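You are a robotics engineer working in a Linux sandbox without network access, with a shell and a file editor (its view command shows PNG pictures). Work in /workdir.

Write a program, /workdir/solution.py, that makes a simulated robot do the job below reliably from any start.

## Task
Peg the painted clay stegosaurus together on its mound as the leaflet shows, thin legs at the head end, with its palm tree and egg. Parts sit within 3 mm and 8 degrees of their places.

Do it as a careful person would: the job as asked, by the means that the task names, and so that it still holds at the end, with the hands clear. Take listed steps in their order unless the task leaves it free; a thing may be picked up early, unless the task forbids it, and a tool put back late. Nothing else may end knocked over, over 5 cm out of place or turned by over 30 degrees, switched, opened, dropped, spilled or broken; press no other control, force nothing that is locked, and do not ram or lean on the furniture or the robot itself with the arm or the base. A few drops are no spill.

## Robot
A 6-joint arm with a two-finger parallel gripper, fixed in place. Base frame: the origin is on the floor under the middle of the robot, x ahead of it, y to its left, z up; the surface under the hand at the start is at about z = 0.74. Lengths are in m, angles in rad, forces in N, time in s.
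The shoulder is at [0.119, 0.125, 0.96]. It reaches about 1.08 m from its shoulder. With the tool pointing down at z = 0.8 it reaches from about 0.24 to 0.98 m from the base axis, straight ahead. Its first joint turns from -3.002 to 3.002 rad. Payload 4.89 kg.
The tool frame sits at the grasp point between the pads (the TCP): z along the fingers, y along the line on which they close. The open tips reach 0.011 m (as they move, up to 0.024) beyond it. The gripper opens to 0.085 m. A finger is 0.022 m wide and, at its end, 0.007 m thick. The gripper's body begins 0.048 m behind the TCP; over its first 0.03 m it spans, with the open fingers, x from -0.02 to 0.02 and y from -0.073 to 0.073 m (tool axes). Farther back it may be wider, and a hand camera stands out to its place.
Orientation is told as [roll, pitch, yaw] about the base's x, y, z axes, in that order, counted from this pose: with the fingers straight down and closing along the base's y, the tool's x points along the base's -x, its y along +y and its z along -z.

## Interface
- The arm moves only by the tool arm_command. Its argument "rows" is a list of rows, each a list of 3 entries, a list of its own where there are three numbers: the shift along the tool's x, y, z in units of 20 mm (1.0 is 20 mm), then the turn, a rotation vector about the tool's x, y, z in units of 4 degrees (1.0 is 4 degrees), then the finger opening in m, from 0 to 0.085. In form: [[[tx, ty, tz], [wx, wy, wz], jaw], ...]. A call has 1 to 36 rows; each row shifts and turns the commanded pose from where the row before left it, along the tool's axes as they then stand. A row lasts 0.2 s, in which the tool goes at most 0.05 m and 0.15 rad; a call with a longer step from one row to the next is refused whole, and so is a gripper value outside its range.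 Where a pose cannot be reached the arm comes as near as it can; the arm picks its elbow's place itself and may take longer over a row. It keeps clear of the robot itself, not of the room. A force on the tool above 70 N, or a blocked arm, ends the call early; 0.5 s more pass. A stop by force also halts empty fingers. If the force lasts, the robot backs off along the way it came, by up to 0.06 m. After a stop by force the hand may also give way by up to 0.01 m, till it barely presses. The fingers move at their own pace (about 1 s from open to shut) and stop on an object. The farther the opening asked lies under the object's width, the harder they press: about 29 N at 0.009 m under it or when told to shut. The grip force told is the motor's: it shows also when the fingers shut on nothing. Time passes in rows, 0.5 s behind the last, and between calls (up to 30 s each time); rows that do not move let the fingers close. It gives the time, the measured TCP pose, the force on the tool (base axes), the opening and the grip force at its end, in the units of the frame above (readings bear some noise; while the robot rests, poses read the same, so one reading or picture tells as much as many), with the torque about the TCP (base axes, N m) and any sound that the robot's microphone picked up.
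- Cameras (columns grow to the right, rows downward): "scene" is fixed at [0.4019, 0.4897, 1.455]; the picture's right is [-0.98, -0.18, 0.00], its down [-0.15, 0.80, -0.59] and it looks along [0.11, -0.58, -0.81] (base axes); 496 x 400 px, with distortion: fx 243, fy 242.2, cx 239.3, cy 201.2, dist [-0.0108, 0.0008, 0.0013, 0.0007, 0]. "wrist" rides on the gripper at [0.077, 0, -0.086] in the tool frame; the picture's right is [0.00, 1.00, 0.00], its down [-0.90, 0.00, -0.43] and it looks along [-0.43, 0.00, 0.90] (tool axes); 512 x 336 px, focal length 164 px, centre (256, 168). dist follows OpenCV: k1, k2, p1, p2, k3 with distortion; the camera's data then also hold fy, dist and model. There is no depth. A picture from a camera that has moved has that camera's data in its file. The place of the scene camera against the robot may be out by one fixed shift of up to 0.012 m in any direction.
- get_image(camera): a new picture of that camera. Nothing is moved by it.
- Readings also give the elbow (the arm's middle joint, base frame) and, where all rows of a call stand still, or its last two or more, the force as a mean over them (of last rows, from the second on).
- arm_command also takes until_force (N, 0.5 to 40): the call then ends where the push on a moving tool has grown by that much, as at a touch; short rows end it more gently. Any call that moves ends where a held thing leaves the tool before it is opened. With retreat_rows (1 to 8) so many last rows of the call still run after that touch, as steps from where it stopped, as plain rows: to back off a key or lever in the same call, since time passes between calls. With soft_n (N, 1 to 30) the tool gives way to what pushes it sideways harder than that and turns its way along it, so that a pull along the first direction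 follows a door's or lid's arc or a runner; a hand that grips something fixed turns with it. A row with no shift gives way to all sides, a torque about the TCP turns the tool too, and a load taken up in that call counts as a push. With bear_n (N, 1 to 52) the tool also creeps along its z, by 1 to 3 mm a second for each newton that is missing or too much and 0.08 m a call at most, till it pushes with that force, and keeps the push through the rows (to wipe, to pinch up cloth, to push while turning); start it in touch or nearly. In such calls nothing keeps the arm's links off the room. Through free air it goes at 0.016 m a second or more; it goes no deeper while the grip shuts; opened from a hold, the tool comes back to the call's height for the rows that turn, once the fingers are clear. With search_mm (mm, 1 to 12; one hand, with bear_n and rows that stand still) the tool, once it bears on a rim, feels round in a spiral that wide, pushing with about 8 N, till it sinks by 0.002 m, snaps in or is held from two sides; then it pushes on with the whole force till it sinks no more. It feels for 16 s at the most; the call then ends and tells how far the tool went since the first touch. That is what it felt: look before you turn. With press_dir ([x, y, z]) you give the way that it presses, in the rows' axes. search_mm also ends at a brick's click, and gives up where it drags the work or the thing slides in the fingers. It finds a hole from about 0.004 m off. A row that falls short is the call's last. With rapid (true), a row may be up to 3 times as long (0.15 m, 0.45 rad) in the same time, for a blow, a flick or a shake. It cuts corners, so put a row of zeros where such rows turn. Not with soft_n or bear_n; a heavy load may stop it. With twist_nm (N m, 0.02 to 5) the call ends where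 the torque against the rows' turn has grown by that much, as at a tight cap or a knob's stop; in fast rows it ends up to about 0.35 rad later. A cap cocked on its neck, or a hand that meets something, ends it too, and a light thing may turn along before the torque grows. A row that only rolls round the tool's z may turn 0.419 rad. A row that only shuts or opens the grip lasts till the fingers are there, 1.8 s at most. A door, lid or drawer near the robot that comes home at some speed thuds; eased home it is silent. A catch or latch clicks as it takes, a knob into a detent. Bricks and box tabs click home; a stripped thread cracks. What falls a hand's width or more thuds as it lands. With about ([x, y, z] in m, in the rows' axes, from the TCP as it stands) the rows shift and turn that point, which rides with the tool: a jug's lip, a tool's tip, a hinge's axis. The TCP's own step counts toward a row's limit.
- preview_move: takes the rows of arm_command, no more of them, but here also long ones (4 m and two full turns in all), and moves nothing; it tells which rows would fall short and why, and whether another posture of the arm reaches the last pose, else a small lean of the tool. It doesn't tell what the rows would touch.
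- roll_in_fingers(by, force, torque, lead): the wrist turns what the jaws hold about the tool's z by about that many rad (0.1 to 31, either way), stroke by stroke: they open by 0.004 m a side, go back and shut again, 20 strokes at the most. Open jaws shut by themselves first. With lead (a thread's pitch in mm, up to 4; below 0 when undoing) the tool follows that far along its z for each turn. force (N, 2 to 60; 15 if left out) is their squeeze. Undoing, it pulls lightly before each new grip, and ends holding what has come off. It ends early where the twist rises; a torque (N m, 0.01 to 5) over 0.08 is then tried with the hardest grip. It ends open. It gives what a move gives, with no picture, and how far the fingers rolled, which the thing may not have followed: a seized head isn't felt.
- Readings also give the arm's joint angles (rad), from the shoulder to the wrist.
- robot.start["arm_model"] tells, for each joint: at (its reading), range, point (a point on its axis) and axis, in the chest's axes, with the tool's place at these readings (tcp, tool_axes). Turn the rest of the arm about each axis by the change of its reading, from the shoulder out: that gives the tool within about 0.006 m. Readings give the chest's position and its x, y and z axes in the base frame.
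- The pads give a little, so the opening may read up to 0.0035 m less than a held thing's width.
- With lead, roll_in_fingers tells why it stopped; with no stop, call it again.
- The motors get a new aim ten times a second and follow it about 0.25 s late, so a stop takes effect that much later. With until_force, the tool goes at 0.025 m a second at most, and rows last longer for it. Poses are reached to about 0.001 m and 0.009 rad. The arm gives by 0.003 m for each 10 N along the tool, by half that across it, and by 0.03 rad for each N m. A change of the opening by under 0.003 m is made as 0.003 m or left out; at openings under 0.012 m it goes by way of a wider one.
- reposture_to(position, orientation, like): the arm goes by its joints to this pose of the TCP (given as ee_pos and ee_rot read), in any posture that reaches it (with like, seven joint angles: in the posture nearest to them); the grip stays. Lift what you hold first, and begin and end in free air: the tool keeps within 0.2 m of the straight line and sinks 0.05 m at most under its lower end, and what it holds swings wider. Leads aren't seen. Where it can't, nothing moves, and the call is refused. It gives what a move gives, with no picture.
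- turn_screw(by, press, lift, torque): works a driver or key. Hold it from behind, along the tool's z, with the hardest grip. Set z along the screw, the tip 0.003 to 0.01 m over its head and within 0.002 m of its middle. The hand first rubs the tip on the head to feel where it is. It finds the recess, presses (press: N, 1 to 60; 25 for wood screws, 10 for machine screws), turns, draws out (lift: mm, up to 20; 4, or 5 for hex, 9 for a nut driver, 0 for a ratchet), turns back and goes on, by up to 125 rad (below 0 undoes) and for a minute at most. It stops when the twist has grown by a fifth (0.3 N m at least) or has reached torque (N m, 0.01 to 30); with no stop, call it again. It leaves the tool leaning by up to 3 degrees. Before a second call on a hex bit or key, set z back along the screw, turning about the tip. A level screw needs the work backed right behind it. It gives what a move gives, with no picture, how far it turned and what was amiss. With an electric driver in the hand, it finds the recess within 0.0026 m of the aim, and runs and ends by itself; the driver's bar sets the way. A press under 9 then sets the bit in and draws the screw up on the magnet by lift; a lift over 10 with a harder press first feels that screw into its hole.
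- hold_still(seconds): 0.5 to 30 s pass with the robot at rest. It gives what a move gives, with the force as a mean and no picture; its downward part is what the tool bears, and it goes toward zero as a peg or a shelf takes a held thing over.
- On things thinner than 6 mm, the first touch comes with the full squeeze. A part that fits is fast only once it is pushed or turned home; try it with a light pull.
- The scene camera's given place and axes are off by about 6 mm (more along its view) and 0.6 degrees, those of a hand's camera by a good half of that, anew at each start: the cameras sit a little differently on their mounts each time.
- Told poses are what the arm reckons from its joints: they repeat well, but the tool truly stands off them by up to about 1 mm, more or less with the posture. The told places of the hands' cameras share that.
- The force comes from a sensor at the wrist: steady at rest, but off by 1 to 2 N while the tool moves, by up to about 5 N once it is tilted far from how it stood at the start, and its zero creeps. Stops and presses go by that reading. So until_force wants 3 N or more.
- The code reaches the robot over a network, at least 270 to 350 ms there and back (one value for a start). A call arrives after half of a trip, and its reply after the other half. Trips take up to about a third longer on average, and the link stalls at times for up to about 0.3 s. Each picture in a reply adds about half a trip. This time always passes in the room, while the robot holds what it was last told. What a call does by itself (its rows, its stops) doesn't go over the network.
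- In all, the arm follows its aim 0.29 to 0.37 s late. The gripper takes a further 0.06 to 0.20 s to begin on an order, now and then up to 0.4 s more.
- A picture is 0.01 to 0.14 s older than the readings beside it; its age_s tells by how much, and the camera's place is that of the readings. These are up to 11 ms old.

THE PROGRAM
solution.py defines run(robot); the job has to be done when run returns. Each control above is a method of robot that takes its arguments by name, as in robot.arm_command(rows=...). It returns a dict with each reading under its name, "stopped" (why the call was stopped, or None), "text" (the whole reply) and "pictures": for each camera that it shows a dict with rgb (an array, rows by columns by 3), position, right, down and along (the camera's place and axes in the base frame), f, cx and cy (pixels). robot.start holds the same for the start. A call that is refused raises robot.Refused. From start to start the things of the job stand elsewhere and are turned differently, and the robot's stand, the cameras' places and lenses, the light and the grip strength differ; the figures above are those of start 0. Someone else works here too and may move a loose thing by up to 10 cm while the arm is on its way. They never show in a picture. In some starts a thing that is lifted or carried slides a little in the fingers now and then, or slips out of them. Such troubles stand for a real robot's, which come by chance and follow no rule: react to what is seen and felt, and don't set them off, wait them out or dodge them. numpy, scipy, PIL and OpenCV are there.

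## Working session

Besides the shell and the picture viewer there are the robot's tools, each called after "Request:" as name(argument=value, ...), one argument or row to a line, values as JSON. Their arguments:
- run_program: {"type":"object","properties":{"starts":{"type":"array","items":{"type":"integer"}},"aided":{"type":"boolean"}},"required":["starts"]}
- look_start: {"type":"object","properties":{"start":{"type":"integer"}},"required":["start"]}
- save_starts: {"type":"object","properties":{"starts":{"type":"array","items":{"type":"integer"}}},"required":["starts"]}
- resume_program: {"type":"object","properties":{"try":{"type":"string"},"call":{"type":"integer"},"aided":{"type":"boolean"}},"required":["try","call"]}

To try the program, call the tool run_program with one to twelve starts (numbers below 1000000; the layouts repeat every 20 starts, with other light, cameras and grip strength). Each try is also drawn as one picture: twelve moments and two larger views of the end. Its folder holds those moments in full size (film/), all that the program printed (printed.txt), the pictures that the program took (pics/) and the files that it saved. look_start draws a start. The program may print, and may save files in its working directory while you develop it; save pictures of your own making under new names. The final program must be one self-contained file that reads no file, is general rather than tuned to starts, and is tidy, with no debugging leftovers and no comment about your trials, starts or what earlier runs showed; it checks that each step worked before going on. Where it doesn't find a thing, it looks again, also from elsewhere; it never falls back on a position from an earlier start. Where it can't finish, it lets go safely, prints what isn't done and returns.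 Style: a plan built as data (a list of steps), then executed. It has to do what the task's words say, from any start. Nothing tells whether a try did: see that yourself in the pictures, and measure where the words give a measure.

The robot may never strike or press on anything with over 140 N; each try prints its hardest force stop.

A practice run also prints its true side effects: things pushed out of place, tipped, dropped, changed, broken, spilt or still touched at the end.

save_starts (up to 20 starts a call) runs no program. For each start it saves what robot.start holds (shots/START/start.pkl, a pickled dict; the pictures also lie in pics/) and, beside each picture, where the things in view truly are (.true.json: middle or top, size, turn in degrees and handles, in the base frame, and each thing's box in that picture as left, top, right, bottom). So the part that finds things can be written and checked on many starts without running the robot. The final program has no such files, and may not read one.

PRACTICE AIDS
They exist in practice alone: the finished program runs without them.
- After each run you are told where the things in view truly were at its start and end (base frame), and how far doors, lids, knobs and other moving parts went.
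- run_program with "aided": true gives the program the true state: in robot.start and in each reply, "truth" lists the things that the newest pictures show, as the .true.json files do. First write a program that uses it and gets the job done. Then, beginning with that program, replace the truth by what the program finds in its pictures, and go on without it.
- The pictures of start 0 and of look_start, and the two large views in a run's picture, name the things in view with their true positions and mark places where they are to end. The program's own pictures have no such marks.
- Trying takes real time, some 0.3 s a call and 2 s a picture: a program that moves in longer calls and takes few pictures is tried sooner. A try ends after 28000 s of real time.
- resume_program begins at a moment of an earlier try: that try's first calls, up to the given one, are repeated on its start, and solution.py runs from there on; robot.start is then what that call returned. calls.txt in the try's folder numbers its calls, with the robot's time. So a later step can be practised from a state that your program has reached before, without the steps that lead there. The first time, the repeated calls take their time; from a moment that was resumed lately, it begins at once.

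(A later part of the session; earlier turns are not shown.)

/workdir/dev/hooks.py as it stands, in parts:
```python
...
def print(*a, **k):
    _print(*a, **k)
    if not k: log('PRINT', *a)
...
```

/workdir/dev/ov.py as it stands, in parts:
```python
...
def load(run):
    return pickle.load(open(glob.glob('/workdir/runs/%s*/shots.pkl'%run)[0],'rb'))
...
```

```bash
cd /workdir; cat src/h_ways.py src/i_peg.py
```

```text
# ---------------------------------------------------------------------------------------------
# Choosing how to hold a part
# ---------------------------------------------------------------------------------------------

# The tool's pose on a part, the part's point between the pads, and its width there.
Grasp = namedtuple("Grasp", "pose point width")

# A way to do a step: the grasp, the part's turn on its seat, and its skew on entering.
Way = namedtuple("Way", "grasp spin skew")


def pick_opening(grasp):
    return min(grasp.width + 15 * MM, WIDE_OPEN)


def release_opening(grasp):
    return max(grasp.width + 8 * MM, 16 * MM)


def crowding(gaps):
    """What it costs to have the hand this near to things and to the ground."""
    if gaps.min() < 0.5 * MM:
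        return np.inf
    return np.maximum(np.array([5.5, 2.5]) - gaps / MM, 0) @ (0.7, 1.5)


def upright_grasps(kind):
    """Grasps of a standing part, each with a cost: upright and central ones are cheapest.

    The camera has to look at a peg that sticks out sideways.
    """
    yaws = np.arange(0, 360, {0: 15, 8: 45}.get(kind.symmetry, 180)) * DEG
    pegs = [piece.points.mean(0) for piece in kind.pieces if piece.paint == "peg"]
    for yaw, pitch, slide, higher in product(yaws, (0, -8, 8, -16, 16, -24, 24), (0, -3, 3), (0, 1.5)):
        tool = (tool_pose(kind.grip_point + Z * higher * MM, yaw, pitch * DEG)
                @ pose((slide * MM, 0, kind.overlap - tip_reach(kind.width))))
        if not kind.rolls or all((peg - kind.grip_point) @ tool[:3, 0] > 0 for peg in pegs):
            yield abs(pitch) / 8 + abs(slide) / 3 + higher / 2, Grasp(tool, kind.grip_point, kind.width)


def entry(scene, step, way, left):
    """The part's pose on its way in, with this much left to go."""
    skew = way.skew * ramp(left, step.depth - 7 * MM, step.depth - 2 * MM)
    return scene.seat(step) @ pose(-step.way * left) @ turn(Z * skew, step.tip) @ turn(Z * way.spin)


def choose_skew(scene, step):
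    """The least skew with which a part passes its neighbours on a level way in."""
    if not step.level:
        return 0.0
    points = scene.obstacles(host=scene.fixed[step.host]).points

    def gap(skew):
        poses = [entry(scene, step, Way(None, 0.0, skew), left) for left in np.linspace(0, step.hover, 10)]
        return min(min(step.kind.gap(apply(inverse(T), points)) for T in poses), 3 * MM)

    return max(np.array([0, 3, -3, 6, -6, 8, -8]) * DEG, key=gap)


def choose_way(scene, step, part, grasps, spins=None):
    """The cheapest grasp that leaves the hand room both where the part is and where it goes; None if none does."""
    kind, seat = step.kind, scene.seat(step)
    obstacles = scene.obstacles(but=[part], host=scene.fixed[step.host])
    if spins is None:
        count = kind.symmetry or (4 if part.standing else 12)
        spins = np.arange(count) * 2 * np.pi / count + (0 if kind.symmetry else heading(inverse(seat) @ part.pose))
    options = []
    for (cost, grasp), spin in product(grasps, spins):
        there, here = seat @ pose(-step.way * step.short) @ turn(Z * spin) @ grasp.pose, part.pose @ grasp.pose
        (yaw, lean), (first_yaw, _) = yaw_and_lean(there), yaw_and_lean(here)
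        if max(abs(yaw), abs(first_yaw)) < MAX_YAW and np.linalg.norm(lean) < MAX_LEAN:
            cost += (3 if part.standing else 0.3) * abs(yaw - first_yaw) + 0.3 * abs(yaw) + 0.01 * yaw
            cost += 0.8 * abs(np.sin(2 * (yaw - heading(seat)))) + 8 * ramp(np.linalg.norm(lean), 0.5, 1.1) ** 2
            options.append((cost, grasp, spin, here, there))
    least, best = np.inf, None
    for cost, grasp, spin, here, there in sorted(options, key=lambda option: option[0]):
        if cost > least:
            break
        if reachable(here) and reachable(there):
            total = cost + crowding(obstacles.gaps(there, hand_boxes(release_opening(grasp))))
            if total < least:
                total += crowding(obstacles.gaps(here, hand_boxes(pick_opening(grasp))))
            if total < least:
                least, best = total, Way(grasp, spin, 0.0)
    return best


# ---------------------------------------------------------------------------------------------
# Choosing how to set a fallen part upright
# ---------------------------------------------------------------------------------------------

# How far a lying part's grip point may lie inside the pads, in mm from their tips and from their lower sides.
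INSETS = [(6, 11), (4, 11), (4, 7), (4, 4), (2.7, 11), (2.7, 2.7), (2, 11), (2, 2), (1.5, 1.5)]


def holds(kind):
    """Where the fingers can close on a part: a cost, the point between them, their line and the width."""
    axis = X if kind.rolls else Z
    angles = np.arange(0, 360, 15 if kind.rolls else {0: 15, 2: 90, 8: 45}[kind.symmetry]) * DEG
    for along, angle in product((0, -0.3, 0.3) if kind.radius > 0.035 else [0], angles):
        ring = kind.skin[abs((kind.skin - kind.grip_point) @ axis - along * kind.radius) < 4.5 * MM]
        closing = apply(turn(axis * angle), Y)
        reach = ring @ closing
        near, far = ring[reach < reach.min() + 0.5 * MM].mean(0), ring[reach > reach.max() - 0.5 * MM].mean(0)
        askew = abs((far - near) @ np.cross(axis, closing)) if kind.rolls else 0.0
        if askew < 9 * MM:
            yield 3 * abs(along) + askew / (4 * MM), (near + far) / 2, closing, np.ptp(reach)


def low_grasps(scene, part):
    """Grasps of a part that lies any way up, as deep as the ground lets the fingers go, each with a cost."""
    obstacles = scene.obstacles(but=[part])
    pitches = range(-20, 21, 10) if part.kind.rolls else range(-60, 61, 5)
    for (cost, point, closing, width), pitch in product(holds(part.kind), pitches):
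        across = part.pose[:3, :3] @ closing
        if abs(across[2]) > 0.55:
            continue
        down = -unit(Z - across * across[2])
        aimed = pose(apply(part.pose, point), np.c_[np.cross(across, down), across, down]) @ turn(Y * pitch * DEG)
        boxes = np.concatenate([hand_boxes(pick_opening(Grasp(None, point, width))), finger_boxes(width)])
        for tip, side in INSETS if reachable(aimed) else []:
            tool = aimed @ pose((np.sign(aimed[2, 0]) * (11 - side) * MM, 0, tip * MM - tip_reach(width)))
            if (side == 11 or abs(pitch) > 15) and obstacles.gaps(tool, boxes).min() > 0.8 * MM:
                yield (cost + (pitch / 30) ** 2 + 8 * across[2] ** 2 + 6 / tip + 2 / side,
                       Grasp(inverse(part.pose) @ tool, point, width))
                break


def free_places(scene, part):
    """Places on the board with much room around them, the best first."""
    points = np.vstack([apply(thing.pose, thing.kind.skin[::4]) for thing in scene.things(but=[part])])
    places = scene.board.points[10::20, 10::20].reshape(-1, 3)
    to_edge = (scene.board.half_size - abs(apply(inverse(scene.board.frame), places)[:, :2])).min(1)
    room = np.minimum(np.linalg.norm(places[:, None, :2] - points[:, :2], axis=2).min(1), to_edge + 0.01)
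    merit = np.minimum(room, part.kind.radius + 0.04) - 0.03 * np.linalg.norm(places - ARM_BASE, axis=1)
    return [places[index] for index in np.argsort(-merit)[:12] if room[index] > 0.6 * part.kind.radius]


def rests(scene, part, grasps, yaw):
    """Grasps, each with a pose on the board at which to leave the part as upright as the hand allows.

    A part that stands only in a hole is laid flat. yaw: the heading that is wanted.
    """
    kind, options = part.kind, []
    for (cost, grasp), angle in product(grasps, np.arange(-175, 181, 5) * DEG):
        T = turn((X if kind.rolls else grasp.pose[:3, 1]) * angle)
        if (T @ grasp.pose)[2, 2] < -np.cos(MAX_LEAN):
            foot = lowest(T, kind.points)
            fall = max(foot - lowest(T @ grasp.pose, box_corners(hand_boxes(release_opening(grasp)))) + MM, 0)
            tilt = abs(abs(angle) - (np.pi / 2 if kind.stand else 0))
            T = shifted(T, -apply(T, kind.middle) * (1, 1, 0) + Z * (fall - foot))
            options.append((cost + tilt / (4 * DEG) + fall / (3 * MM), grasp, T))
    obstacles, places = scene.obstacles(but=[part]), free_places(scene, part)
    for _, grasp, T in sorted(options, key=lambda option: option[0])[:30]:
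        for turned, place in product((0, 45, -45, 90, -90, 180), places):
            rest = flat_pose(*place, yaw + turned * DEG) @ T
            over = shifted(rest @ grasp.pose, Z * 8 * MM)
            held = Thing(kind, inverse(grasp.pose))
            if reachable(over) and obstacles.gaps(over, hand_boxes(release_opening(grasp)), held).min() > 7 * MM:
                yield grasp, rest


def choose_stroke(scene, part):
    """Where the shut fingers begin and end a stroke that rolls a head or tail toward its belly; None without room."""
    kind, roll = part.kind, roll_of(part.pose)
    middle, radius = apply(part.pose, kind.grip_point), kind.width / 2
    if kind not in (HEAD, TAIL) or abs(roll) < 40 * DEG or abs(middle[2] - radius - scene.floor) > 6 * MM:
        return None
    obstacles = scene.obstacles(but=[part])
    angle = abs(roll) if abs(roll) < 125 * DEG else abs(roll) - 90 * DEG
    for sign in (-np.sign(roll), np.sign(roll))[:2 if abs(roll) > 160 * DEG else 1]:
        way = sign * unit(np.cross(part.pose[:3, 0], Z))
        yaw = (np.arctan2(way[1], way[0]) + np.pi / 2) % np.pi - np.pi / 2
        start = tool_pose(middle - way * 7 * MM + Z * (radius + tip_reach(0)), yaw)
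        end = shifted(start, way * 2 * radius * angle)
        rolled = [shifted(part.pose, way * share * (radius * abs(roll) + 5 * MM) + Z * 5 * MM) for share in (0.5, 1)]
        if all(reachable(tool) and scene.board.holds(apply(T, kind.middle), -0.02)
               and obstacles.gaps(tool, hand_boxes(0), Thing(kind, inverse(tool) @ T)).min() > 2 * MM
               for tool, T in zip((start, end), rolled)):
            return start, end
    return None
# ---------------------------------------------------------------------------------------------
# Putting a peg in its hole
# ---------------------------------------------------------------------------------------------

FAST, CARRY, SLOW = 0.04, 0.03, 0.005
TOUCH, LEAD_IN = 3.0, 5.0

# Where to try next, in mm across the way in, when a peg meets the rim of its hole.
SEARCH = [(0, 0), (0, 0), (1.4, 0), (-1.4, 0), (0, 1.3), (0, -1.3), (2.8, 0), (-2.8, 0),
          (1.4, 1.3), (-1.4, 1.3), (1.4, -1.3), (-1.4, -1.3)]


class Pegging:
    """One go at a hole with the held part. Its progress is told as the way that is left to the seat."""

    def __init__(self, arm, scene, held, step, way, offset=(0, 0)):
        self.arm, self.scene, self.held, self.step, self.way = arm, scene, held, step, way
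        self.inward = scene.seat(step)[:3, :3] @ step.way
        first = Z if step.level else unit(np.cross(arm.pose[:3, 1], self.inward))
        self.shift = (offset[0] * first + offset[1] * np.cross(self.inward, first)) * MM
        self.tip, self.nudge, self.free = apply(held.pose, step.tip), np.zeros(6), arm.force
        self.bearable = 2.0 if step.level else 1.0 if 0 < step.short < 3 * MM else np.inf

    def tool(self, left):
        return shifted(entry(self.scene, self.step, self.way, left), self.shift) @ inverse(self.held.pose)

    def left(self):
        return (apply(self.tool(0), self.tip) - apply(self.arm.pose, self.tip)) @ self.inward

    def resistance(self):
        return (self.free - self.arm.force) @ self.inward

    def advance(self, lefts, force, pace=4 * MM):
        return self.arm.feel([nudged(self.tool(left), self.nudge) for left in lefts], force, pace)

    def line_up(self):
        """Bring the peg's tip onto the hole's axis, just before the mouth; False if it met something."""
        going = True
        for left in self.step.depth + np.array((4.4, 3.3, 2.2) if self.step.level else (6.5, 4.3, 2.2)) * MM:
            going = going and self.advance([left], TOUCH)
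            correction = whole_steps(self.arm.pose, self.tool(left), self.tip, self.inward)
            self.nudge += correction
            self.nudge[:3] += self.inward * np.round((self.left() - left) / GRID) * GRID * going
            if not correction.any():
                break
        self.free = self.arm.force
        return going

    def enter(self):
        """True once the tip has passed the mouth."""
        depth = self.step.depth
        if self.line_up():
            self.advance([depth + MM, depth - 2 * MM, depth - 4.5 * MM], LEAD_IN, 3 * MM)
        return self.left() < depth - 2.5 * MM and self.resistance() < self.bearable

    def drive_home(self):
        """True once the part is felt to be home, or is so near that it drops there when it is let go."""
        step = self.step
        obstacles = self.scene.obstacles(host=self.scene.fixed[step.host])
        room = obstacles.gaps(self.tool(step.short), hand_boxes(release_opening(self.way.grasp)))[1]
        cramped = room < 0.5 * MM and not step.level
        stop = max(2 * MM, step.short + (2 * MM - room if cramped else 0))
        self.advance([np.clip(step.depth - 7 * MM, stop, max(self.left(), stop)), stop], LEAD_IN)
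        if self.left() > stop + 2.5 * MM:
            return False
        if cramped or step.short:
            return self.resistance() < self.bearable
        for beyond in (1.5, 3, 4.5):
            if not self.advance([-beyond * MM], LEAD_IN, 2 * MM) or self.resistance() > 1.8:
                return self.left() < min(4.5 * MM, step.depth - 4 * MM)
        return False

    def back_out(self):
        lefts = [left for left in (self.step.depth - 7 * MM, self.step.depth - 2 * MM) if left > self.left()]
        self.arm.follow([(nudged(self.tool(left), self.nudge), SLOW) for left in lefts + [self.step.hover]])
```

```bash
cd /workdir; cat src/j_job.py
```

```text
# ---------------------------------------------------------------------------------------------
# The job
# ---------------------------------------------------------------------------------------------

OVERVIEWS = [(0.65, 0.1, 1.06), (0.72, 0.1, 1.12), (0.55, -0.2, 1.1), (0.55, 0.4, 1.1)]
CEILING = 1.1
TRAVEL_GAP = 12 * MM
PROUD = 2.2 * MM
TRIES, JAMS = 12, 3


class Unfinished(Exception):
    """The job cannot go on."""


class Retry(Exception):
    """This try at a step has failed."""


def clear_of(thing, tool, opening):
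    """The tool's pose once the finger tips have slid off the thing."""
    out = way_out(tool)
    tips = (apply(tool, box_corners(finger_boxes(opening))) @ out).min()
    return shifted(tool, out * ((apply(thing.pose, thing.kind.points) @ out).max() - tips + TRAVEL_GAP))


class Job:
    """Carries out the plan.

    held: the part in the hand, with its pose on the tool. grasp: how it is held. taken: that part as it stood before.
    lost_at: where a part was last known that has to be found again. jams: how often a peg would not go in.
    """

    def __init__(self, robot):
        self.arm = Arm(robot)
        self.scene = self.held = self.grasp = self.taken = self.lost_at = None
        self.jams = 0

    # Moving about

    def travel(self, goal, opening=None, first=()):
        """Go up, across at the lowest clear height, and down; first are legs to begin with."""
        arm = self.arm
        start = first[-1][0] if first else arm.aim
        boxes = hand_boxes(arm.width)
        if opening is not None:
            arm.jaw = opening
            boxes = np.concatenate([boxes, finger_boxes(opening)])
        obstacles = self.scene.obstacles()
        length, angle = separation(start, goal)
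        height = max(start[2, 3], goal[2, 3])
        for T in between(start, goal, np.linspace(0, 1, int(max(length / 0.01, angle / 0.12)) + 2)):
            while height < CEILING and obstacles.gaps(at_height(T, height), boxes, self.held).min() < TRAVEL_GAP:
                height += 5 * MM
        pace = CARRY if self.held else FAST
        legs = [(at_height(start, height), 0.02), (at_height(goal, height), pace), (goal, 0.015)]
        if not arm.follow(list(first) + legs):
            arm.follow([], rest=4)
            self.check_hold()
            self.rise(0.03)
            raise Retry("the arm was stopped on its way")

    def rise(self, height):
        self.arm.follow([(shifted(self.arm.aim, Z * height), 0.012)])

    def look(self):
        view = self.arm.look()
        if self.held:
            view.held = [Thing(self.held.kind, view.tool @ self.held.pose)]
        return view

    def look_at(self, point, yaw=0.0, pitch=0.0, distance=0.1):
        """A picture with the point before the open fingers, from farther off if the hand needs the room.

        The angles are in degrees; with no yaw the camera looks across the board.
        """
        obstacles = self.scene.obstacles()
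        tool = tool_pose(point, heading(self.scene.board.frame) + yaw * DEG, pitch * DEG) @ pose((-0.025, 0, -distance))
        while tool[2, 3] < CEILING and obstacles.gaps(tool, hand_boxes(WIDE_OPEN)).min() < TRAVEL_GAP + 5 * MM:
            tool = tool @ pose(-Z * 0.01)
        while np.linalg.norm(wrist_joints(tool)[2] - ARM_BASE) > MAX_STRETCH:
            tool = shifted(tool, unit(ARM_BASE - at_height(tool, ARM_BASE[2])[:3, 3]) * 0.01)
        self.travel(tool, WIDE_OPEN)
        return self.look()

    # Looking things over

    def scan(self, height):
        """Pictures of the whole board, from this height over it."""
        board = self.scene.board
        ends = np.linspace(-1, 1, 5) * (board.half_size[1] - 0.08)
        places = [apply(board.frame, (0.025, y, height)) for y in ends]
        if np.linalg.norm(places[-1] - self.arm.pose[:3, 3]) < np.linalg.norm(places[0] - self.arm.pose[:3, 3]):
            places.reverse()
        views = []
        for place in places:
            self.travel(tool_pose(place, heading(board.frame)), WIDE_OPEN)
            views.append(self.look())
        return views

    def find_board(self):
        self.arm.jaw = WIDE_OPEN
        for place in OVERVIEWS:
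            self.arm.follow([(at_height(self.arm.aim, place[2]), FAST), (tool_pose(place), FAST)])
            view = self.look()
            board = find_board(view)
            if board:
                self.arm.camera.tint = wood_tint(view, board)
                return board
        raise Unfinished("the board was not found")

    def survey(self):
        """Find the board, the mound and the parts, and calibrate the camera on the mound."""
        scene = self.scene = Scene(self.find_board())
        views = []
        for height, further in [(0.19, 0.0), (0.16, 0.02), (0.23, 0.01)]:
            views += self.scan(height)
            sightings = [(find_mound(view, scene.floor + MOUND_HEIGHT), view) for view in views]
            sightings = [(T, view) for T, view in sightings if T is not None]
            if not sightings:
                continue
            T, _ = min(sightings, key=lambda item: np.linalg.norm(item[0][:3, 3] - item[1].eye[:3, 3]))
            scene.fixed["mound"] = Thing(MOUND, T)
            scene.add_standing(views)
            least = further + (0.15 if TRUNK in scene.missing() else 0.05)
            close = [self.look_at(T[:3, 3], yaw, pitch, least + more)
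                     for yaw, pitch, more in [(90, 0, 0), (90, -20, 0.06), (0, -25, 0.04), (0, 0, 0),
                                              (-90, -20, 0.06), (-90, 0, 0)]]
            T, misfit = calibrate(self.arm.camera, close + views, T)
            if misfit < 0.5:
                scene.board.frame[2, 3] = T[2, 3] - MOUND_HEIGHT
                scene.loose, scene.fixed = [], {"mound": Thing(MOUND, T)}
                scene.add_standing(views + close)
                self.seek()
                scene.add_racks()
                return
        raise Unfinished("the mound was not made out")

    def seek(self):
        """Look for the missing parts: where one was lost, then all over, and closely wherever their paint shows."""
        scene, lost_at, self.lost_at = self.scene, self.lost_at, None
        for height in (None, 0.19, 0.16):
            if not scene.missing() or height is None and lost_at is None:
                continue
            views = self.scan(height) if height else self.look_around(lost_at, 0.12)
            for kind in scene.missing():
                for place in scene.suspects(kind, views)[:4 if height else 2]:
                    if kind in scene.missing():
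                        near = not height and np.linalg.norm((place - lost_at)[:2]) < 0.035
                        score, part = scene.make_out(kind, views if near else self.look_around(place, 0.1), place)
                        if score > GOOD_LIKENESS:
                            scene.loose.append(part)

    def look_around(self, point, distance):
        return [self.look_at(point, yaw, -10, distance) for yaw in (-60, 0, 60)]

    # Taking and leaving a part

    def forget(self, part, why):
        self.lost_at = part.middle
        raise Retry(f"the {part.kind.name} {why}")

    def remeasure(self, part):
        """Measure a part anew from where the hand is; False if it is no longer there."""
        view = self.look()
        alone = self.scene.measure(part, [view], 1.5)
        if alone.support < SOME_SUPPORT:
            return False
        if np.linalg.norm(apply(alone.pose, part.kind.middle) - part.middle) > 2.5 * MM:
            part.pose, part.views = alone.pose, []
        part.views.append(view)
        part.pose = self.scene.measure(part, part.views, 1, REACHES[1:]).pose
        self.scene.settle(part)
        return True

    def go_down(self, part, grasp):
        """Bring the open fingers round a part; False if they met something, or the part has gone."""
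        arm, target = self.arm, part.pose @ grasp.pose
        out, above = way_out(target), clear_of(part, target, grasp.width)
        if part.standing:
            return arm.feel([shifted(above, -out * 5 * MM), target], TOUCH + 1) and self.remeasure(part)
        if not arm.feel([shifted(above, -out * 5 * MM), shifted(target, out * 4 * MM)], TOUCH + 1):
            return False
        if arm.feel([shifted(target, -out * 2 * MM)], TOUCH, MM):
            return arm.follow([(target, SLOW)])
        tips = [lowest(arm.pose, box_corners(finger_boxes(width))) for width in (arm.width, grasp.width)]
        return arm.follow([(shifted(arm.aim, out * (max(tips[0] - tips[1], 0) + 1.3 * MM)), SLOW)])

    def close_on(self, part, grasp):
        """Go down to the part and grip it; False, with the hand clear again, if that fails."""
        arm = self.arm
        self.travel(clear_of(part, part.pose @ grasp.pose, grasp.width), pick_opening(grasp))
        if not self.remeasure(part):
            return False
        if self.go_down(part, grasp):
            closing = arm.pose[:3, 1]
            aside = (part.pose @ grasp.pose - arm.pose)[:3, 3] @ closing * closing
            if np.linalg.norm(aside) > 0.6 * GRID:
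                arm.follow([(shifted(arm.aim, np.round(aside / GRID) * GRID), SLOW)])
            self.grasp = grasp
            arm.grip(grasp.width - 10 * MM)
            if self.grips():
                in_hand = inverse(arm.pose) @ part.pose
                in_hand[1, 3] -= apply(in_hand, grasp.point)[1]
                self.held, self.taken = Thing(part.kind, in_hand, standing=part.standing), part
                return True
            arm.grip(pick_opening(grasp))
        arm.follow([(clear_of(part, arm.aim, grasp.width), 0.012)])
        return False

    def pick(self, part, grasp):
        """Take a loose part; gives the first leg of the way up."""
        taken = self.close_on(part, grasp)
        self.scene.loose.remove(part)
        if not taken:
            self.forget(part, "was not where it had been seen")
        return shifted(self.arm.aim, Z * (part.kind.sunk + 4 * MM)), SLOW

    def grips(self):
        return abs(self.arm.width - self.grasp.width) < (3.5 + 0.04 * self.grasp.width / MM) * MM

    def check_hold(self):
        if self.held and not self.grips():
            kind, self.held = self.held.kind, None
            self.forget(Thing(kind, pose((*self.arm.pose[:2, 3], self.scene.floor))), "slipped out")

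    def let_go(self):
        """Open the fingers and slide them off the part, which is given as it was left."""
        arm = self.arm
        part, self.held = Thing(self.held.kind, arm.pose @ self.held.pose), None
        arm.grip(release_opening(self.grasp))
        arm.follow([(clear_of(part, arm.aim, self.grasp.width), 0.012)])
        return part

    def set_down(self, T, first=()):
        """Lower the held part to this pose till it or the hand touches, and leave it there to be found again."""
        arm, held = self.arm, self.held
        goal = T @ inverse(held.pose)
        self.travel(shifted(goal, Z * (held.kind.sunk + 15 * MM)), first=first)
        hand, opened = (lowest(goal, box_corners(hand_boxes(width))) for width in (arm.width, release_opening(self.grasp)))
        foot = min(hand, lowest(T, held.kind.points))
        goal = shifted(goal, -Z * np.clip(foot - self.scene.floor, 0, 0.02))
        arm.follow([(shifted(goal, Z * 4 * MM), 4 * MM), (shifted(goal, -Z * 4 * MM), MM)], until_force=TOUCH)
        self.rise(max(foot - opened + 2 * MM, 0))
        self.lost_at = self.let_go().middle

    def put_back(self):
        """Leave the held part where it was taken from."""
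        scene, taken = self.scene, self.taken
        for slot in scene.free_slots(taken)[:1] if taken.standing and taken.kind.stand else []:
            on_seat = inverse(scene.seat(slot)) @ taken.pose
            if np.linalg.norm(on_seat[:3, 3]) < 5 * MM and self.peg(slot, Way(self.grasp, heading(on_seat), 0.0)):
                self.lost_at = taken.middle
                return
        self.set_down(taken.pose)

    # A part that has fallen

    def stroke(self, part, start, end):
        """Roll a part along under the tips of the shut fingers."""
        arm = self.arm
        self.travel(shifted(start, Z * 15 * MM), 0.0)
        if not arm.follow([(shifted(start, Z * 6 * MM), 4 * MM), (shifted(start, -Z * 7 * MM), MM)], until_force=TOUCH):
            pressing = shifted(arm.aim, -Z * 1.5 * MM)
            arm.follow([(pressing, MM), (at_height(end, pressing[2, 3]), 2 * MM)], until_force=20)
        self.rise(0.025)
        self.scene.loose.remove(part)
        self.lost_at = part.middle + (end - start)[:3, 3] / 2

    def way_to_rack(self, part):
        """A free hole of a rack and a way to stand a lying part in it; None if there is no room for that."""
        grasps = list(low_grasps(self.scene, part))
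        ways = ((slot, choose_way(self.scene, slot, part, grasps)) for slot in self.scene.free_slots(part))
        return next(((slot, way) for slot, way in ways if way), None)

    def set_upright(self, step, part, by_hand):
        """Bring a part nearer to standing free: roll it over, stand it in a rack, or lay it down anew."""
        scene, kind = self.scene, part.kind
        stroke = None if by_hand else choose_stroke(scene, part)
        if stroke:
            return self.stroke(part, *stroke)
        racking = self.way_to_rack(part) if kind.stand else None
        if racking:
            slot, way = racking
            self.lost_at = scene.seat(slot)[:3, 3] + Z * kind.middle[2]
            return self.peg(slot, way, [self.pick(part, way.grasp)])
        scene.loose.remove(part)
        options = list(islice(rests(scene, part, low_grasps(scene, part), heading(scene.seat(step))), 0, 60, 5))
        useful = (option for option in options if not kind.stand or self.way_to_rack(Thing(kind, option[1])))
        grasp, rest = next(chain(useful, options), (None, None))
        scene.loose.append(part)
        if grasp is None:
            raise Unfinished(f"there is no room for the hand at the {step.name}")
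        return self.set_down(rest, [self.pick(part, grasp)])

    # One step

    def sight(self, step):
        """Measure the part in the hand and its host, in one picture."""
        view = self.arm.look()
        self.held.pose = fit_held(self.held, view)
        view.held = [Thing(self.held.kind, view.tool @ self.held.pose)]
        self.scene.measure_host(step, [view])

    def peg(self, step, way, first=()):
        """Carry the held part to its hole, put it in and let go; False, with the part still held, if it won't go in."""
        self.travel(entry(self.scene, step, way, step.hover) @ inverse(self.held.pose), first=first)
        for offset in SEARCH:
            self.check_hold()
            self.sight(step)
            pegging = Pegging(self.arm, self.scene, self.held, step, way, offset)
            if pegging.enter() and pegging.drive_home():
                self.let_go()
                return True
            pegging.back_out()
        return False

    def push_on(self, step):
        """Take hold of a part that stands out of its hole, and drive it home."""
        scene, part = self.scene, self.scene.fixed[step.name]
        way = choose_way(scene, step, part, upright_grasps(part.kind), [heading(inverse(scene.seat(step)) @ part.pose)])
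        if way and self.close_on(part, way.grasp):
            del scene.fixed[step.name]
            Pegging(self.arm, scene, self.held, step, way).drive_home()
            scene.fixed[step.name] = part
            self.let_go()

    def confirm(self, step, views):
        """Check by eye that a part is home. In doubt it is looked at from the side, and pushed on if it stands out."""
        part = self.scene.fixed[step.name]
        out = self.scene.stand_off(step, views)
        for attempt in range(3):
            if out is not None and out < PROUD:
                return True
            if attempt:
                self.push_on(step)
            part.views = [self.look_at(part.middle, yaw, -30, 0.06) for yaw in (-35, 35)]
            out = self.scene.stand_off(step, part.views)
            if out is None:
                del self.scene.fixed[step.name]
                self.forget(part, "did not stay")
        return out < PROUD

    def attempt(self, step, count):
        """Do a step, or else what has to come first: find its part, and set that upright."""
        scene = self.scene
        if self.held:
            self.put_back()
        if self.lost_at is not None or step.kind not in [part.kind for part in scene.loose]:
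            self.seek()
        parts = [part for part in scene.loose if part.kind is step.kind]
        if not parts:
            raise Unfinished(f"the {step.name} was not found")
        part = min(parts, key=lambda part: (part.standing, np.linalg.norm(part.middle - scene.seat(step)[:3, 3])))
        way = choose_way(scene, step, part, upright_grasps(part.kind)) if part.standing else None
        if way is None:
            self.set_upright(step, part, by_hand=count % 4 == 3)
            return
        lift = self.pick(part, way.grasp)
        if not self.peg(step, way._replace(skew=choose_skew(scene, step)), [lift]):
            self.jams += 1
            raise Retry(f"the {step.name} would not go in")
        seat = scene.fixed[step.host].home @ step.seat @ step.sag @ turn(Z * way.spin)
        scene.fixed[step.name] = Thing(step.kind, seat)
        self.confirm(step, [self.look()])

    def carry_out(self, step):
        self.jams = 0
        for count in range(TRIES):
            if step.name in self.scene.fixed or self.jams == JAMS:
                break
            try:
                self.attempt(step, count)
            except Retry as trouble:
                print(f"{step.name}: {trouble}")
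        if step.name not in self.scene.fixed:
            raise Unfinished(f"the {step.name} could not be put in place")

    # The end

    def inspect(self):
        """Look the finished model over from the side; gives the steps whose parts are not home.

        The body hides the legs, but stands at its height only if they are home.
        """
        middle = self.scene.fixed["body"].middle
        views = [self.look_at(middle + shift * self.scene.board.frame[:3, 1], yaw, -35, 0.06)
                 for shift, yaw in [(-0.09, 25), (0, 0), (0.06, -25)]]
        amiss = []
        for step in (step for step in PLAN if step.kind not in (THIN_LEG, THICK_LEG)):
            try:
                if step.host not in self.scene.fixed or not self.confirm(step, views):
                    amiss.append(step)
            except Retry as trouble:
                print(f"{step.name}: {trouble}")
                amiss.append(step)
        return amiss

    def withdraw(self):
        """Put back what is still held, and take the hand up out of the way."""
        if self.held:
            try:
                self.put_back()
            except Retry:
                self.arm.feel([at_height(self.arm.aim, self.scene.floor)], TOUCH)
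                if self.held:
                    self.let_go()
        self.arm.follow([(at_height(self.arm.aim, max(self.arm.pose[2, 3], 1.0)), 0.02)])


def run(robot):
    job, amiss = Job(robot), []
    try:
        job.survey()
        for _ in range(2):
            for step in PLAN:
                job.carry_out(step)
            amiss = job.inspect()
            if all(step.name in job.scene.fixed for step in PLAN):
                break
    except (Unfinished, Retry, robot.Refused) as trouble:
        print(f"Stopped: {trouble}.")
    job.withdraw()
    undone = [step.name for step in PLAN if step in amiss or not job.scene or step.name not in job.scene.fixed]
    print("Not done: " + ", ".join(undone) if undone else "The stegosaurus is complete.")
```

```bash
cd /workdir; cat dev/hooks.py dev/build.sh dev/t14.py dev/ov.py dev/ed.py dev/lg.sh
```

```text
# ======================= dev hooks (never in the final program) =======================
import pickle, time, sys, traceback
np.set_printoptions(precision=2, suppress=True, linewidth=220)
LOG = open('log.txt', 'w'); SHOTS = []; ST = {'job': None, 'step': ''}
def log(*a):
    print(*a, file=LOG); LOG.flush()
_print = print
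def print(*a, **k):
    _print(*a, **k)
    if not k: log('PRINT', *a)
def ps(T):
    return '%s rv%s' % (np.round(T[:3, 3] * 1e3, 1), np.round(rotvec(T) / DEG, 1))
def now():
    return '%6.1f' % ST['job'].arm.reading['time']
_fit = fit
def fit(kind, guess, views, spread, *a, **k):
    r = _fit(kind, guess, views, spread, *a, **k)
    who = [f.name for f in traceback.extract_stack()[-4:-1]]
    if ('candidates' not in who or r.support > .35) and 'fitted' not in who:
        c = kind.grip_point
        log('   fit', who[-2:], kind.name, 'hand' if k.get('in_hand') else '', 'v', [v.n for v in views], 'sup %.2f n %d err %.2f' % r[1:],
            'd', np.round((apply(r.pose, c) - apply(guess, c)) * 1e3, 2), np.round(rotvec(r.pose @ inverse(guess)) / DEG, 1), 'at', np.round(apply(r.pose, kind.middle) * 1e3, 1), 'hd %.1f' % (heading(r.pose) / DEG))
    return r
_look = Arm.look
def look(self):
    got = self.robot.get_image(camera='wrist'); pic = got['pictures']['wrist']
    v = View(pic, self.camera, self.width); v.n = len(SHOTS); j = ST['job']
    sc = j.scene
    SHOTS.append(dict(pic=pic, w=self.width, ee=self.pose, step=ST['step'], who=[f.name for f in traceback.extract_stack()[-4:-1]], truth=got.get('truth'), time=self.reading['time'],
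        held=j.held and (j.held.kind.name, j.held.pose.copy()), cam=(self.camera.mount, self.camera.error, self.camera.tint),
        scene=sc and dict(board=(sc.board.frame.copy(), sc.board.half_size), loose=[(t.kind.name, t.pose.copy()) for t in sc.loose], placed={n: (t.kind.name, t.pose.copy()) for n, t in sc.fixed.items()})))
    tr = ''
    if got.get('truth') and ST['step']:
        key = ST['kind'].name.split()[-1]; p = self.pose[:3, 3]
        c = [t for t in got['truth'] if key in t['name']]
        if c:
            t = min(c, key=lambda t: np.linalg.norm(np.array(t['centre']) - p)); tr = 'TRUTH %s %s yaw %s tilt %s' % (t['name'], t['centre'], t['yaw'], t['tilt'])
    log(now(), 'look', v.n, tr)
    return v
Arm.look = look
_follow = Arm.follow
def follow(self, legs, rest=1, **o):
    ok = _follow(self, legs, rest, **o); who = [f.name for f in traceback.extract_stack()[-3:-1]]
    y, l = yaw_and_lean(self.pose)
    log(now(), '/'.join(who), np.round(self.pose[:3, 3] * 1e3, 1), 'yaw %.0f' % (y / DEG), 'lean', np.round(l[:2] / DEG, 1), 'e', np.round((self.pose - (legs[-1][0] if legs else self.aim))[:3, 3] * 1e3, 1), 'F', self.force, 'w %.1f' % (self.width * 1e3),
        '' if ok else 'STOP ' + str(self.reading['stopped'])[:40 if ST.setdefault('n', []).append(1) or len(ST['n']) > 1 else 400], self.reading.get('sound') or self.reading.get('sounds') or '')
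    return ok
Arm.follow = follow
_carry = Job.carry_out
def carry_out(self, step):
    ST['step'] = step.name; ST['kind'] = step.kind; log('=====', step.name, 'cpu %.1f' % time.process_time())
    if step.name == STOP_AT: raise Unfinished('dev stop')
    _carry(self, step)
Job.carry_out = carry_out
_init = Job.__init__
def init(self, robot):
    ST['job'] = self; _init(self, robot)
Job.__init__ = init
_cal = calibrate
def calibrate(camera, views, mound):
    T, e = _cal(camera, views, mound)
    log('calibrated', None if T is None else ps(T), e, ps(camera.error), 'tint', camera.tint); return T, e
_way = choose_way
def choose_way(*a, **k):
    w = _way(*a, **k); log('   way', w and (ps(w.grasp @ DOWN), 'spin %.0f' % (w.spin / DEG))); return w
_off = Scene.stand_off
def stand_off(self, step, views):
    r = _off(self, step, views); log('   OFF', step.name, len(views), None if r is None else round(r * 1e3, 1)); return r
Scene.stand_off = stand_off
_insp = Job.inspect
def inspect(self):
    log('===== inspect'); ST['step'] = ''; return _insp(self)
Job.inspect = inspect
_ws = whole_steps
def whole_steps(tool, goal, point, inward):
    n = _ws(tool, goal, point, inward); log('   tip miss', np.round((apply(goal, point) - apply(tool, point)) * 1e3, 2), 'steps', np.round(n[:3] / GRID), np.round(n[3:] / NOTCH)); return n
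Job.whole_steps = None
def truth_of(thing, T):
    tr = SHOTS[-1]['truth']
    if not tr: return ''
    key = thing.kind.name.split()[-1]; m = apply(T, thing.kind.middle)
    c = [t for t in tr if key in t['name']]
    if not c: return ''
    t = min(c, key=lambda t: np.linalg.norm(np.array(t['centre']) - m))
    return '%s true-believed %s yaw %s (%.1f) tilt %s (%.1f)' % (key, np.round((np.array(t['centre']) - m) * 1e3, 1), t['yaw'], heading(T) / DEG, t['tilt'], angle_between(T[:3, 2], Z) / DEG)
_sight = Job.sight
def sight(self, step):
    _sight(self, step); h = self.held; host = self.scene.fixed[step.host]; tool = self.arm.pose
    log('   SIGHT', truth_of(h, tool @ h.pose), '| as gripped', truth_of(h, tool @ h.home).split('believed')[-1].split('yaw')[0], '|', truth_of(host, host.pose))
Job.sight = sight
_run = run
def run(robot):
    try:
        _run(robot)
    except Exception:
        log(traceback.format_exc()); _print(traceback.format_exc())
    finally:
        log('cpu %.1f' % time.process_time())
        pickle.dump(SHOTS, open('shots.pkl', 'wb'))
# usage: build.sh final | build.sh dev [stop step name]
cd /workdir; bash dev/lib.sh; cp dev/vis.py solution.py
if [ "$1" = dev ]; then cat dev/hooks.py >> solution.py; echo "STOP_AT = '$2'" >> solution.py; fi
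python -m py_compile solution.py && wc -l solution.py
from ov import *
import time
S=load(sys.argv[1]); s=[s for s in S if s['step']][0]; sc=scene(s)
for st in PLAN:
    t=time.time(); part=min([p for p in sc.loose if p.kind is st.kind],key=lambda p:np.linalg.norm(p.middle-sc.seat(st)[:3,3]))
    w=choose_way(sc,st,part); ob=sc.obstacles(but=[part],host=sc.fixed[st.host])
    there=entry(sc,st,w,st.short)@w.grasp; y,l=yaw_and_lean(there)
    print('%-20s yaw %4.0f>%4.0f lean %s gaps there %s here %s %.1fs'%(st.name,yaw_and_lean(part.pose@w.grasp)[0]/DEG,y/DEG,np.round(l[:2]/DEG),ob.gaps(there,hand_boxes(release_opening(st.kind)))*1e3,ob.gaps(part.pose@w.grasp,hand_boxes(pick_opening(st.kind)))*1e3,time.time()-t))
    sc.loose.remove(part); sc.fixed[st.name]=Thing(st.kind,sc.fixed[st.host].home@st.seat@st.sag@turn(Z*w.spin))
import pickle,sys,glob
from vis import *
import vis
from mont import mont
np.set_printoptions(precision=2,suppress=True,linewidth=200)
KINDS={k.name:k for k in CONTENTS+[MOUND]}
def load(run):
    return pickle.load(open(glob.glob('/workdir/runs/%s*/shots.pkl'%run)[0],'rb'))
def view(s,cam=None):
    m,e,t=cam or s['cam']; c=Camera(m); c.error=e; c.tint=t
    return View(s['pic'],c,s['w'])
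def scene(s):
    d=s['scene']; sc=Scene(Area(*d['board'])); sc.loose=[Thing(KINDS[k],T,standing=T[2,2]>.999) for k,T in d['loose']]
    sc.fixed={n:Thing(KINDS[k],T) for n,(k,T) in d['placed'].items() if k!='rack'}; return sc
def draw(v,things,centre,half=40,k=6,gain=1.0,floor=-9,others=()):
    c=np.round(v.project(np.array(centre))).astype(int); o=np.clip(c-half,0,v.size-2*half)
    im=cv2.resize(np.clip(v.rgb[o[1]:o[1]+2*half,o[0]:o[0]+2*half]*gain,0,255).astype(np.uint8),None,fx=k,fy=k,interpolation=cv2.INTER_CUBIC)
    for t in things:
        for paint,spots,uv,n in outline(v,t.kind,t.pose,floor,[x for x in list(things)+list(others) if x is not t]):
            off,w,b=v.edges(uv,n,paint,1.2)
            for p,q,ww in zip(uv,uv+off[:,None]*n,w):
                cv2.circle(im,tuple(int(x) for x in np.round((p-o+.5)*k-.5)),1,(255,0,255),-1)
                if ww>.15: cv2.circle(im,tuple(int(x) for x in np.round((q-o+.5)*k-.5)),1,(0,255,255),-1)
    return im
def sub(f,a,b):
    f='/workdir/'+f; s=open(f).read(); assert a in s,(f,a); open(f,'w').write(s.replace(a,b))
def cut(f,a,b,new):
    f='/workdir/'+f; s=open(f).read(); i=s.index(a); j=s.index(b,i) if b else len(s); open(f,'w').write(s[:i]+new+s[j:])
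# lg.sh RUN_startS from to
grep -v -e "'find'" -e fitted /workdir/runs/$1*/log.txt | sed 's/  */ /g; s/stopped in row/row/; s/the force on the tool/force/' | awk "/===== $2/,/===== $3/" | cut -c1-${4:-190}
```

```bash
cd /workdir/dev; cat t18.py t22.py probe_drop.py lib.sh; python - <<'E'
import pickle
for f in ('fallen.pkl','rolled.pkl'):
    d=pickle.load(open(f,'rb')); print(f,type(d),len(d)); x=d[0] if isinstance(d,list) else list(d.items())[0]; print([type(a) for a in x])
E
```

```text
from ov import *
import time,ast,re
def kind_of(n):
    return [k for k in KINDS.values() if all(w in n for w in k.name.split())and not(k is TAIL and 'spike' in n)][0]
ims=[]; OUT={}
for r in sys.argv[1:] or ('014_start13','014_start33','014_start28'):
    S=load(r); L=open('/workdir/runs/%s/log.txt'%r).read(); n=int(re.search(r'SCANNED (\d+)',L).group(1))
    F=[(int(a),ast.literal_eval(b)) for a,b in re.findall(r'FALLEN (\d+) (.*)',L)]
    sc0=scene([s for s in S if s['step']][0]); sc0.add_racks(); sc=scene(S[n-1]); sc.fixed=sc0.fixed
    scan=[view(s) for s in S[n-5:n]]
    for i,t in sorted(F,key=lambda f:-kind_of(f[1]['name']).painted_area):
        k=kind_of(t['name']); c=np.array(t['centre']); t0=time.time()
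        sus=sc.suspects(k,scan); d=[np.linalg.norm((p-c)[:2]) for p in sus]; rank=int(np.argmin(d)) if d else None
        V=[view(s) for s in S[i:i+3]]; score,p=sc.make_out(k,V,sus[rank] if d and min(d)<.04 else c)
        print(r[-2:],'%-12s rank %s/%d d%.0f'%(k.name,rank,len(d),min(d,default=9)*1e3),'score %.2f'%score,p and (np.round((p.middle-c)*1e3).astype(int).tolist(),'tilt %.0f/%d'%(angle_between(p.pose[:3,2],Z)/DEG,t['tilt']),'S' if p.standing else ''),'%.0fs'%(time.time()-t0))
        if p:
            sc.loose.append(p); h=int(np.clip(k.radius*1100,18,50)); ims.append(cv2.resize(draw(V[1],[p],p.middle,half=h,k=4),(150,150),interpolation=cv2.INTER_AREA))
    OUT[r]=sc
mont(ims,10,1,'/workdir/v/a.png'); pickle.dump({r:[(p.kind.name,p.pose) for p in sc.loose if not p.standing or p.views] for r,sc in OUT.items()},open('fallen.pkl','wb'))
from ov import *
import time,ast,re
from multiprocessing import Pool
def kind_of(n):
    return [k for k in KINDS.values() if all(w in n for w in k.name.split())and not(k is TAIL and 'spike' in n)][0]
def cases():
    out=[]
    for r in ('016_start5','016_start4','017_start5','017_start4','018_start0','018_start5','018_start2','014_start13','014_start33','014_start28')+tuple(sys.argv[2:]):
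        L=open('/workdir/runs/%s/log.txt'%r).read(); seen=[]
        for a,b in re.findall(r'FALLEN (\d+) (.*)',L):
            t=ast.literal_eval(b); k=kind_of(t['name'])
            if k in (BODY,HEAD,TAIL) and seen.count((k,t['tilt']))<(1 if t['tilt']==0 else 2): seen.append((k,t['tilt'])); out.append((r,int(a),t))
    t=[t for t in load('015_start35')[43]['truth'] if 'dinosaur tail' in t['name']][0]
    return out+[('015_start35',43,t)]
def one(case):
    r,i,t=case; S=load(r); k=kind_of(t['name']); c=np.array(t['centre']); sc=scene(S[i]); sc.loose=[p for p in sc.loose if p.kind is not k]
    V=[view(s) for s in S[i:i+3]]; t0=time.time(); score,p=sc.make_out(k,V,c)
    h=int(np.clip(k.radius*1000,40,75))
    return '%s/%d %s true %d got %.0f %s sc %.2f %s %.0fs'%(r[1:3]+r[9:],i,k.name,t['tilt'],angle_between(p.pose[:3,2],Z)/DEG,'S' if p.standing else '',score,np.round((p.middle-c)*1e3).astype(int).tolist(),time.time()-t0),[cv2.resize(draw(v,[p] if sys.argv[1]=='o' else [],p.middle,half=h,k=4),(200,200),interpolation=cv2.INTER_AREA) for v in V],t['tilt']
if __name__=='__main__':
    R=Pool(8).map(one,cases())
    for r in R: print(r[0])
    mont(sum([r[1] for r in R if r[2]>20][:18],[]),9,1,'/workdir/v/a.png')

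def run(robot):
    job = Job(robot); arm = job.arm
    try:
        job.survey(); sc = job.scene
        rng = np.random.default_rng(int(abs(robot.start['ee_pos'][1]) * 1e4))
        for pitch, pace, w in [(0, .0005, .035), (50, .0005, .035), (50, .001, .035)]:
            T = tool_pose((.66, .27, .8), 0, pitch * DEG); low = apply(T, box_corners(finger_boxes(w)))[:, 2].min()
            T = shifted(T, Z * (sc.floor - low)); job.travel(shifted(T, Z * .004), w)
            arm.feel([shifted(T, -Z * .004)], 3, pace); log('TOUCH', pitch, pace, (arm.pose - T)[2, 3], arm.reading['text'][:260].replace('\n', ' '))
            job.rise(.03)
        names = ['front right leg', 'hind right leg', 'head', 'tail', 'front yellow plate', 'red plate', 'inner tail spike', 'egg', 'palm trunk', 'palm crown']
        seats = {}
        for st in PLAN:
            seats[st.name] = (sc.fixed['mound'].pose if st.host == 'mound' else seats[st.host]) @ st.seat
        for st in [s for s in PLAN if s.name in names]:
            try:
                ST['step'] = st.name; ST['kind'] = st.kind
                part = min([p for p in sc.loose if p.kind is st.kind], key=lambda p: np.linalg.norm(p.middle - seats[st.name][:3, 3]))
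                sc.fixed['x'] = Thing(RACK, pose((0, 0, -1))); fake = Step('f', st.kind, 'x', (part.pose[:3, 3] + Z) / MM)
                way = choose_way(sc, fake, part); del sc.fixed['x']
                lift = job.pick(part, way.grasp); u = rng.uniform(0.1, .8)
                goal = shifted(arm.aim, (seats[st.name] - part.pose)[:3, 3] * u * [1, 1, 0] + Z * rng.uniform(.05, .08))
                job.travel(goal, first=[lift]); job.held = None; arm.grip(WIDE_OPEN); job.rise(.1)
                log('DROP', st.name, ps(goal))
            except Retry as e: log('retry', e)
        ST['step'] = ''
        job.scan(.19); log('SCANNED', len(SHOTS))
        tr = {}
        for s in SHOTS[-5:]:
            for t in s['truth']: tr[(t['name'], tuple(t['centre']))] = t
        for t in tr.values():
            c = np.array(t['centre'])
            if any(k in t['name'] for k in ('leg', 'plate', 'spike', 'egg', 'palm', 'head', 'tail')) and c[2] > .7 and all(np.linalg.norm(p.middle - c) > .006 for p in sc.loose):
                log('FALLEN', len(SHOTS), t); _print(t['name'], t['centre'], t['yaw'], t['tilt'])
                for yaw in (-60, 0, 60): job.look_at(c + rng.normal(0, .005, 3), yaw, -10, .1)
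    except Exception:
        log(traceback.format_exc()); _print(traceback.format_exc())
    finally:
        pickle.dump(SHOTS, open('shots.pkl', 'wb'))
cd /workdir; python - <<'P'
import glob
open('dev/vis.py','w').write('\n\n'.join(open(f).read().strip('\n')+'\n' for f in sorted(glob.glob('src/*.py'))))
P
fallen.pkl <class 'dict'> 3
[<class 'str'>, <class 'list'>]
rolled.pkl <class 'list'> 31
[<class 'str'>, <class 'int'>, <class 'dict'>, <class 'str'>, <class 'numpy.ndarray'>, <class 'list'>]
```

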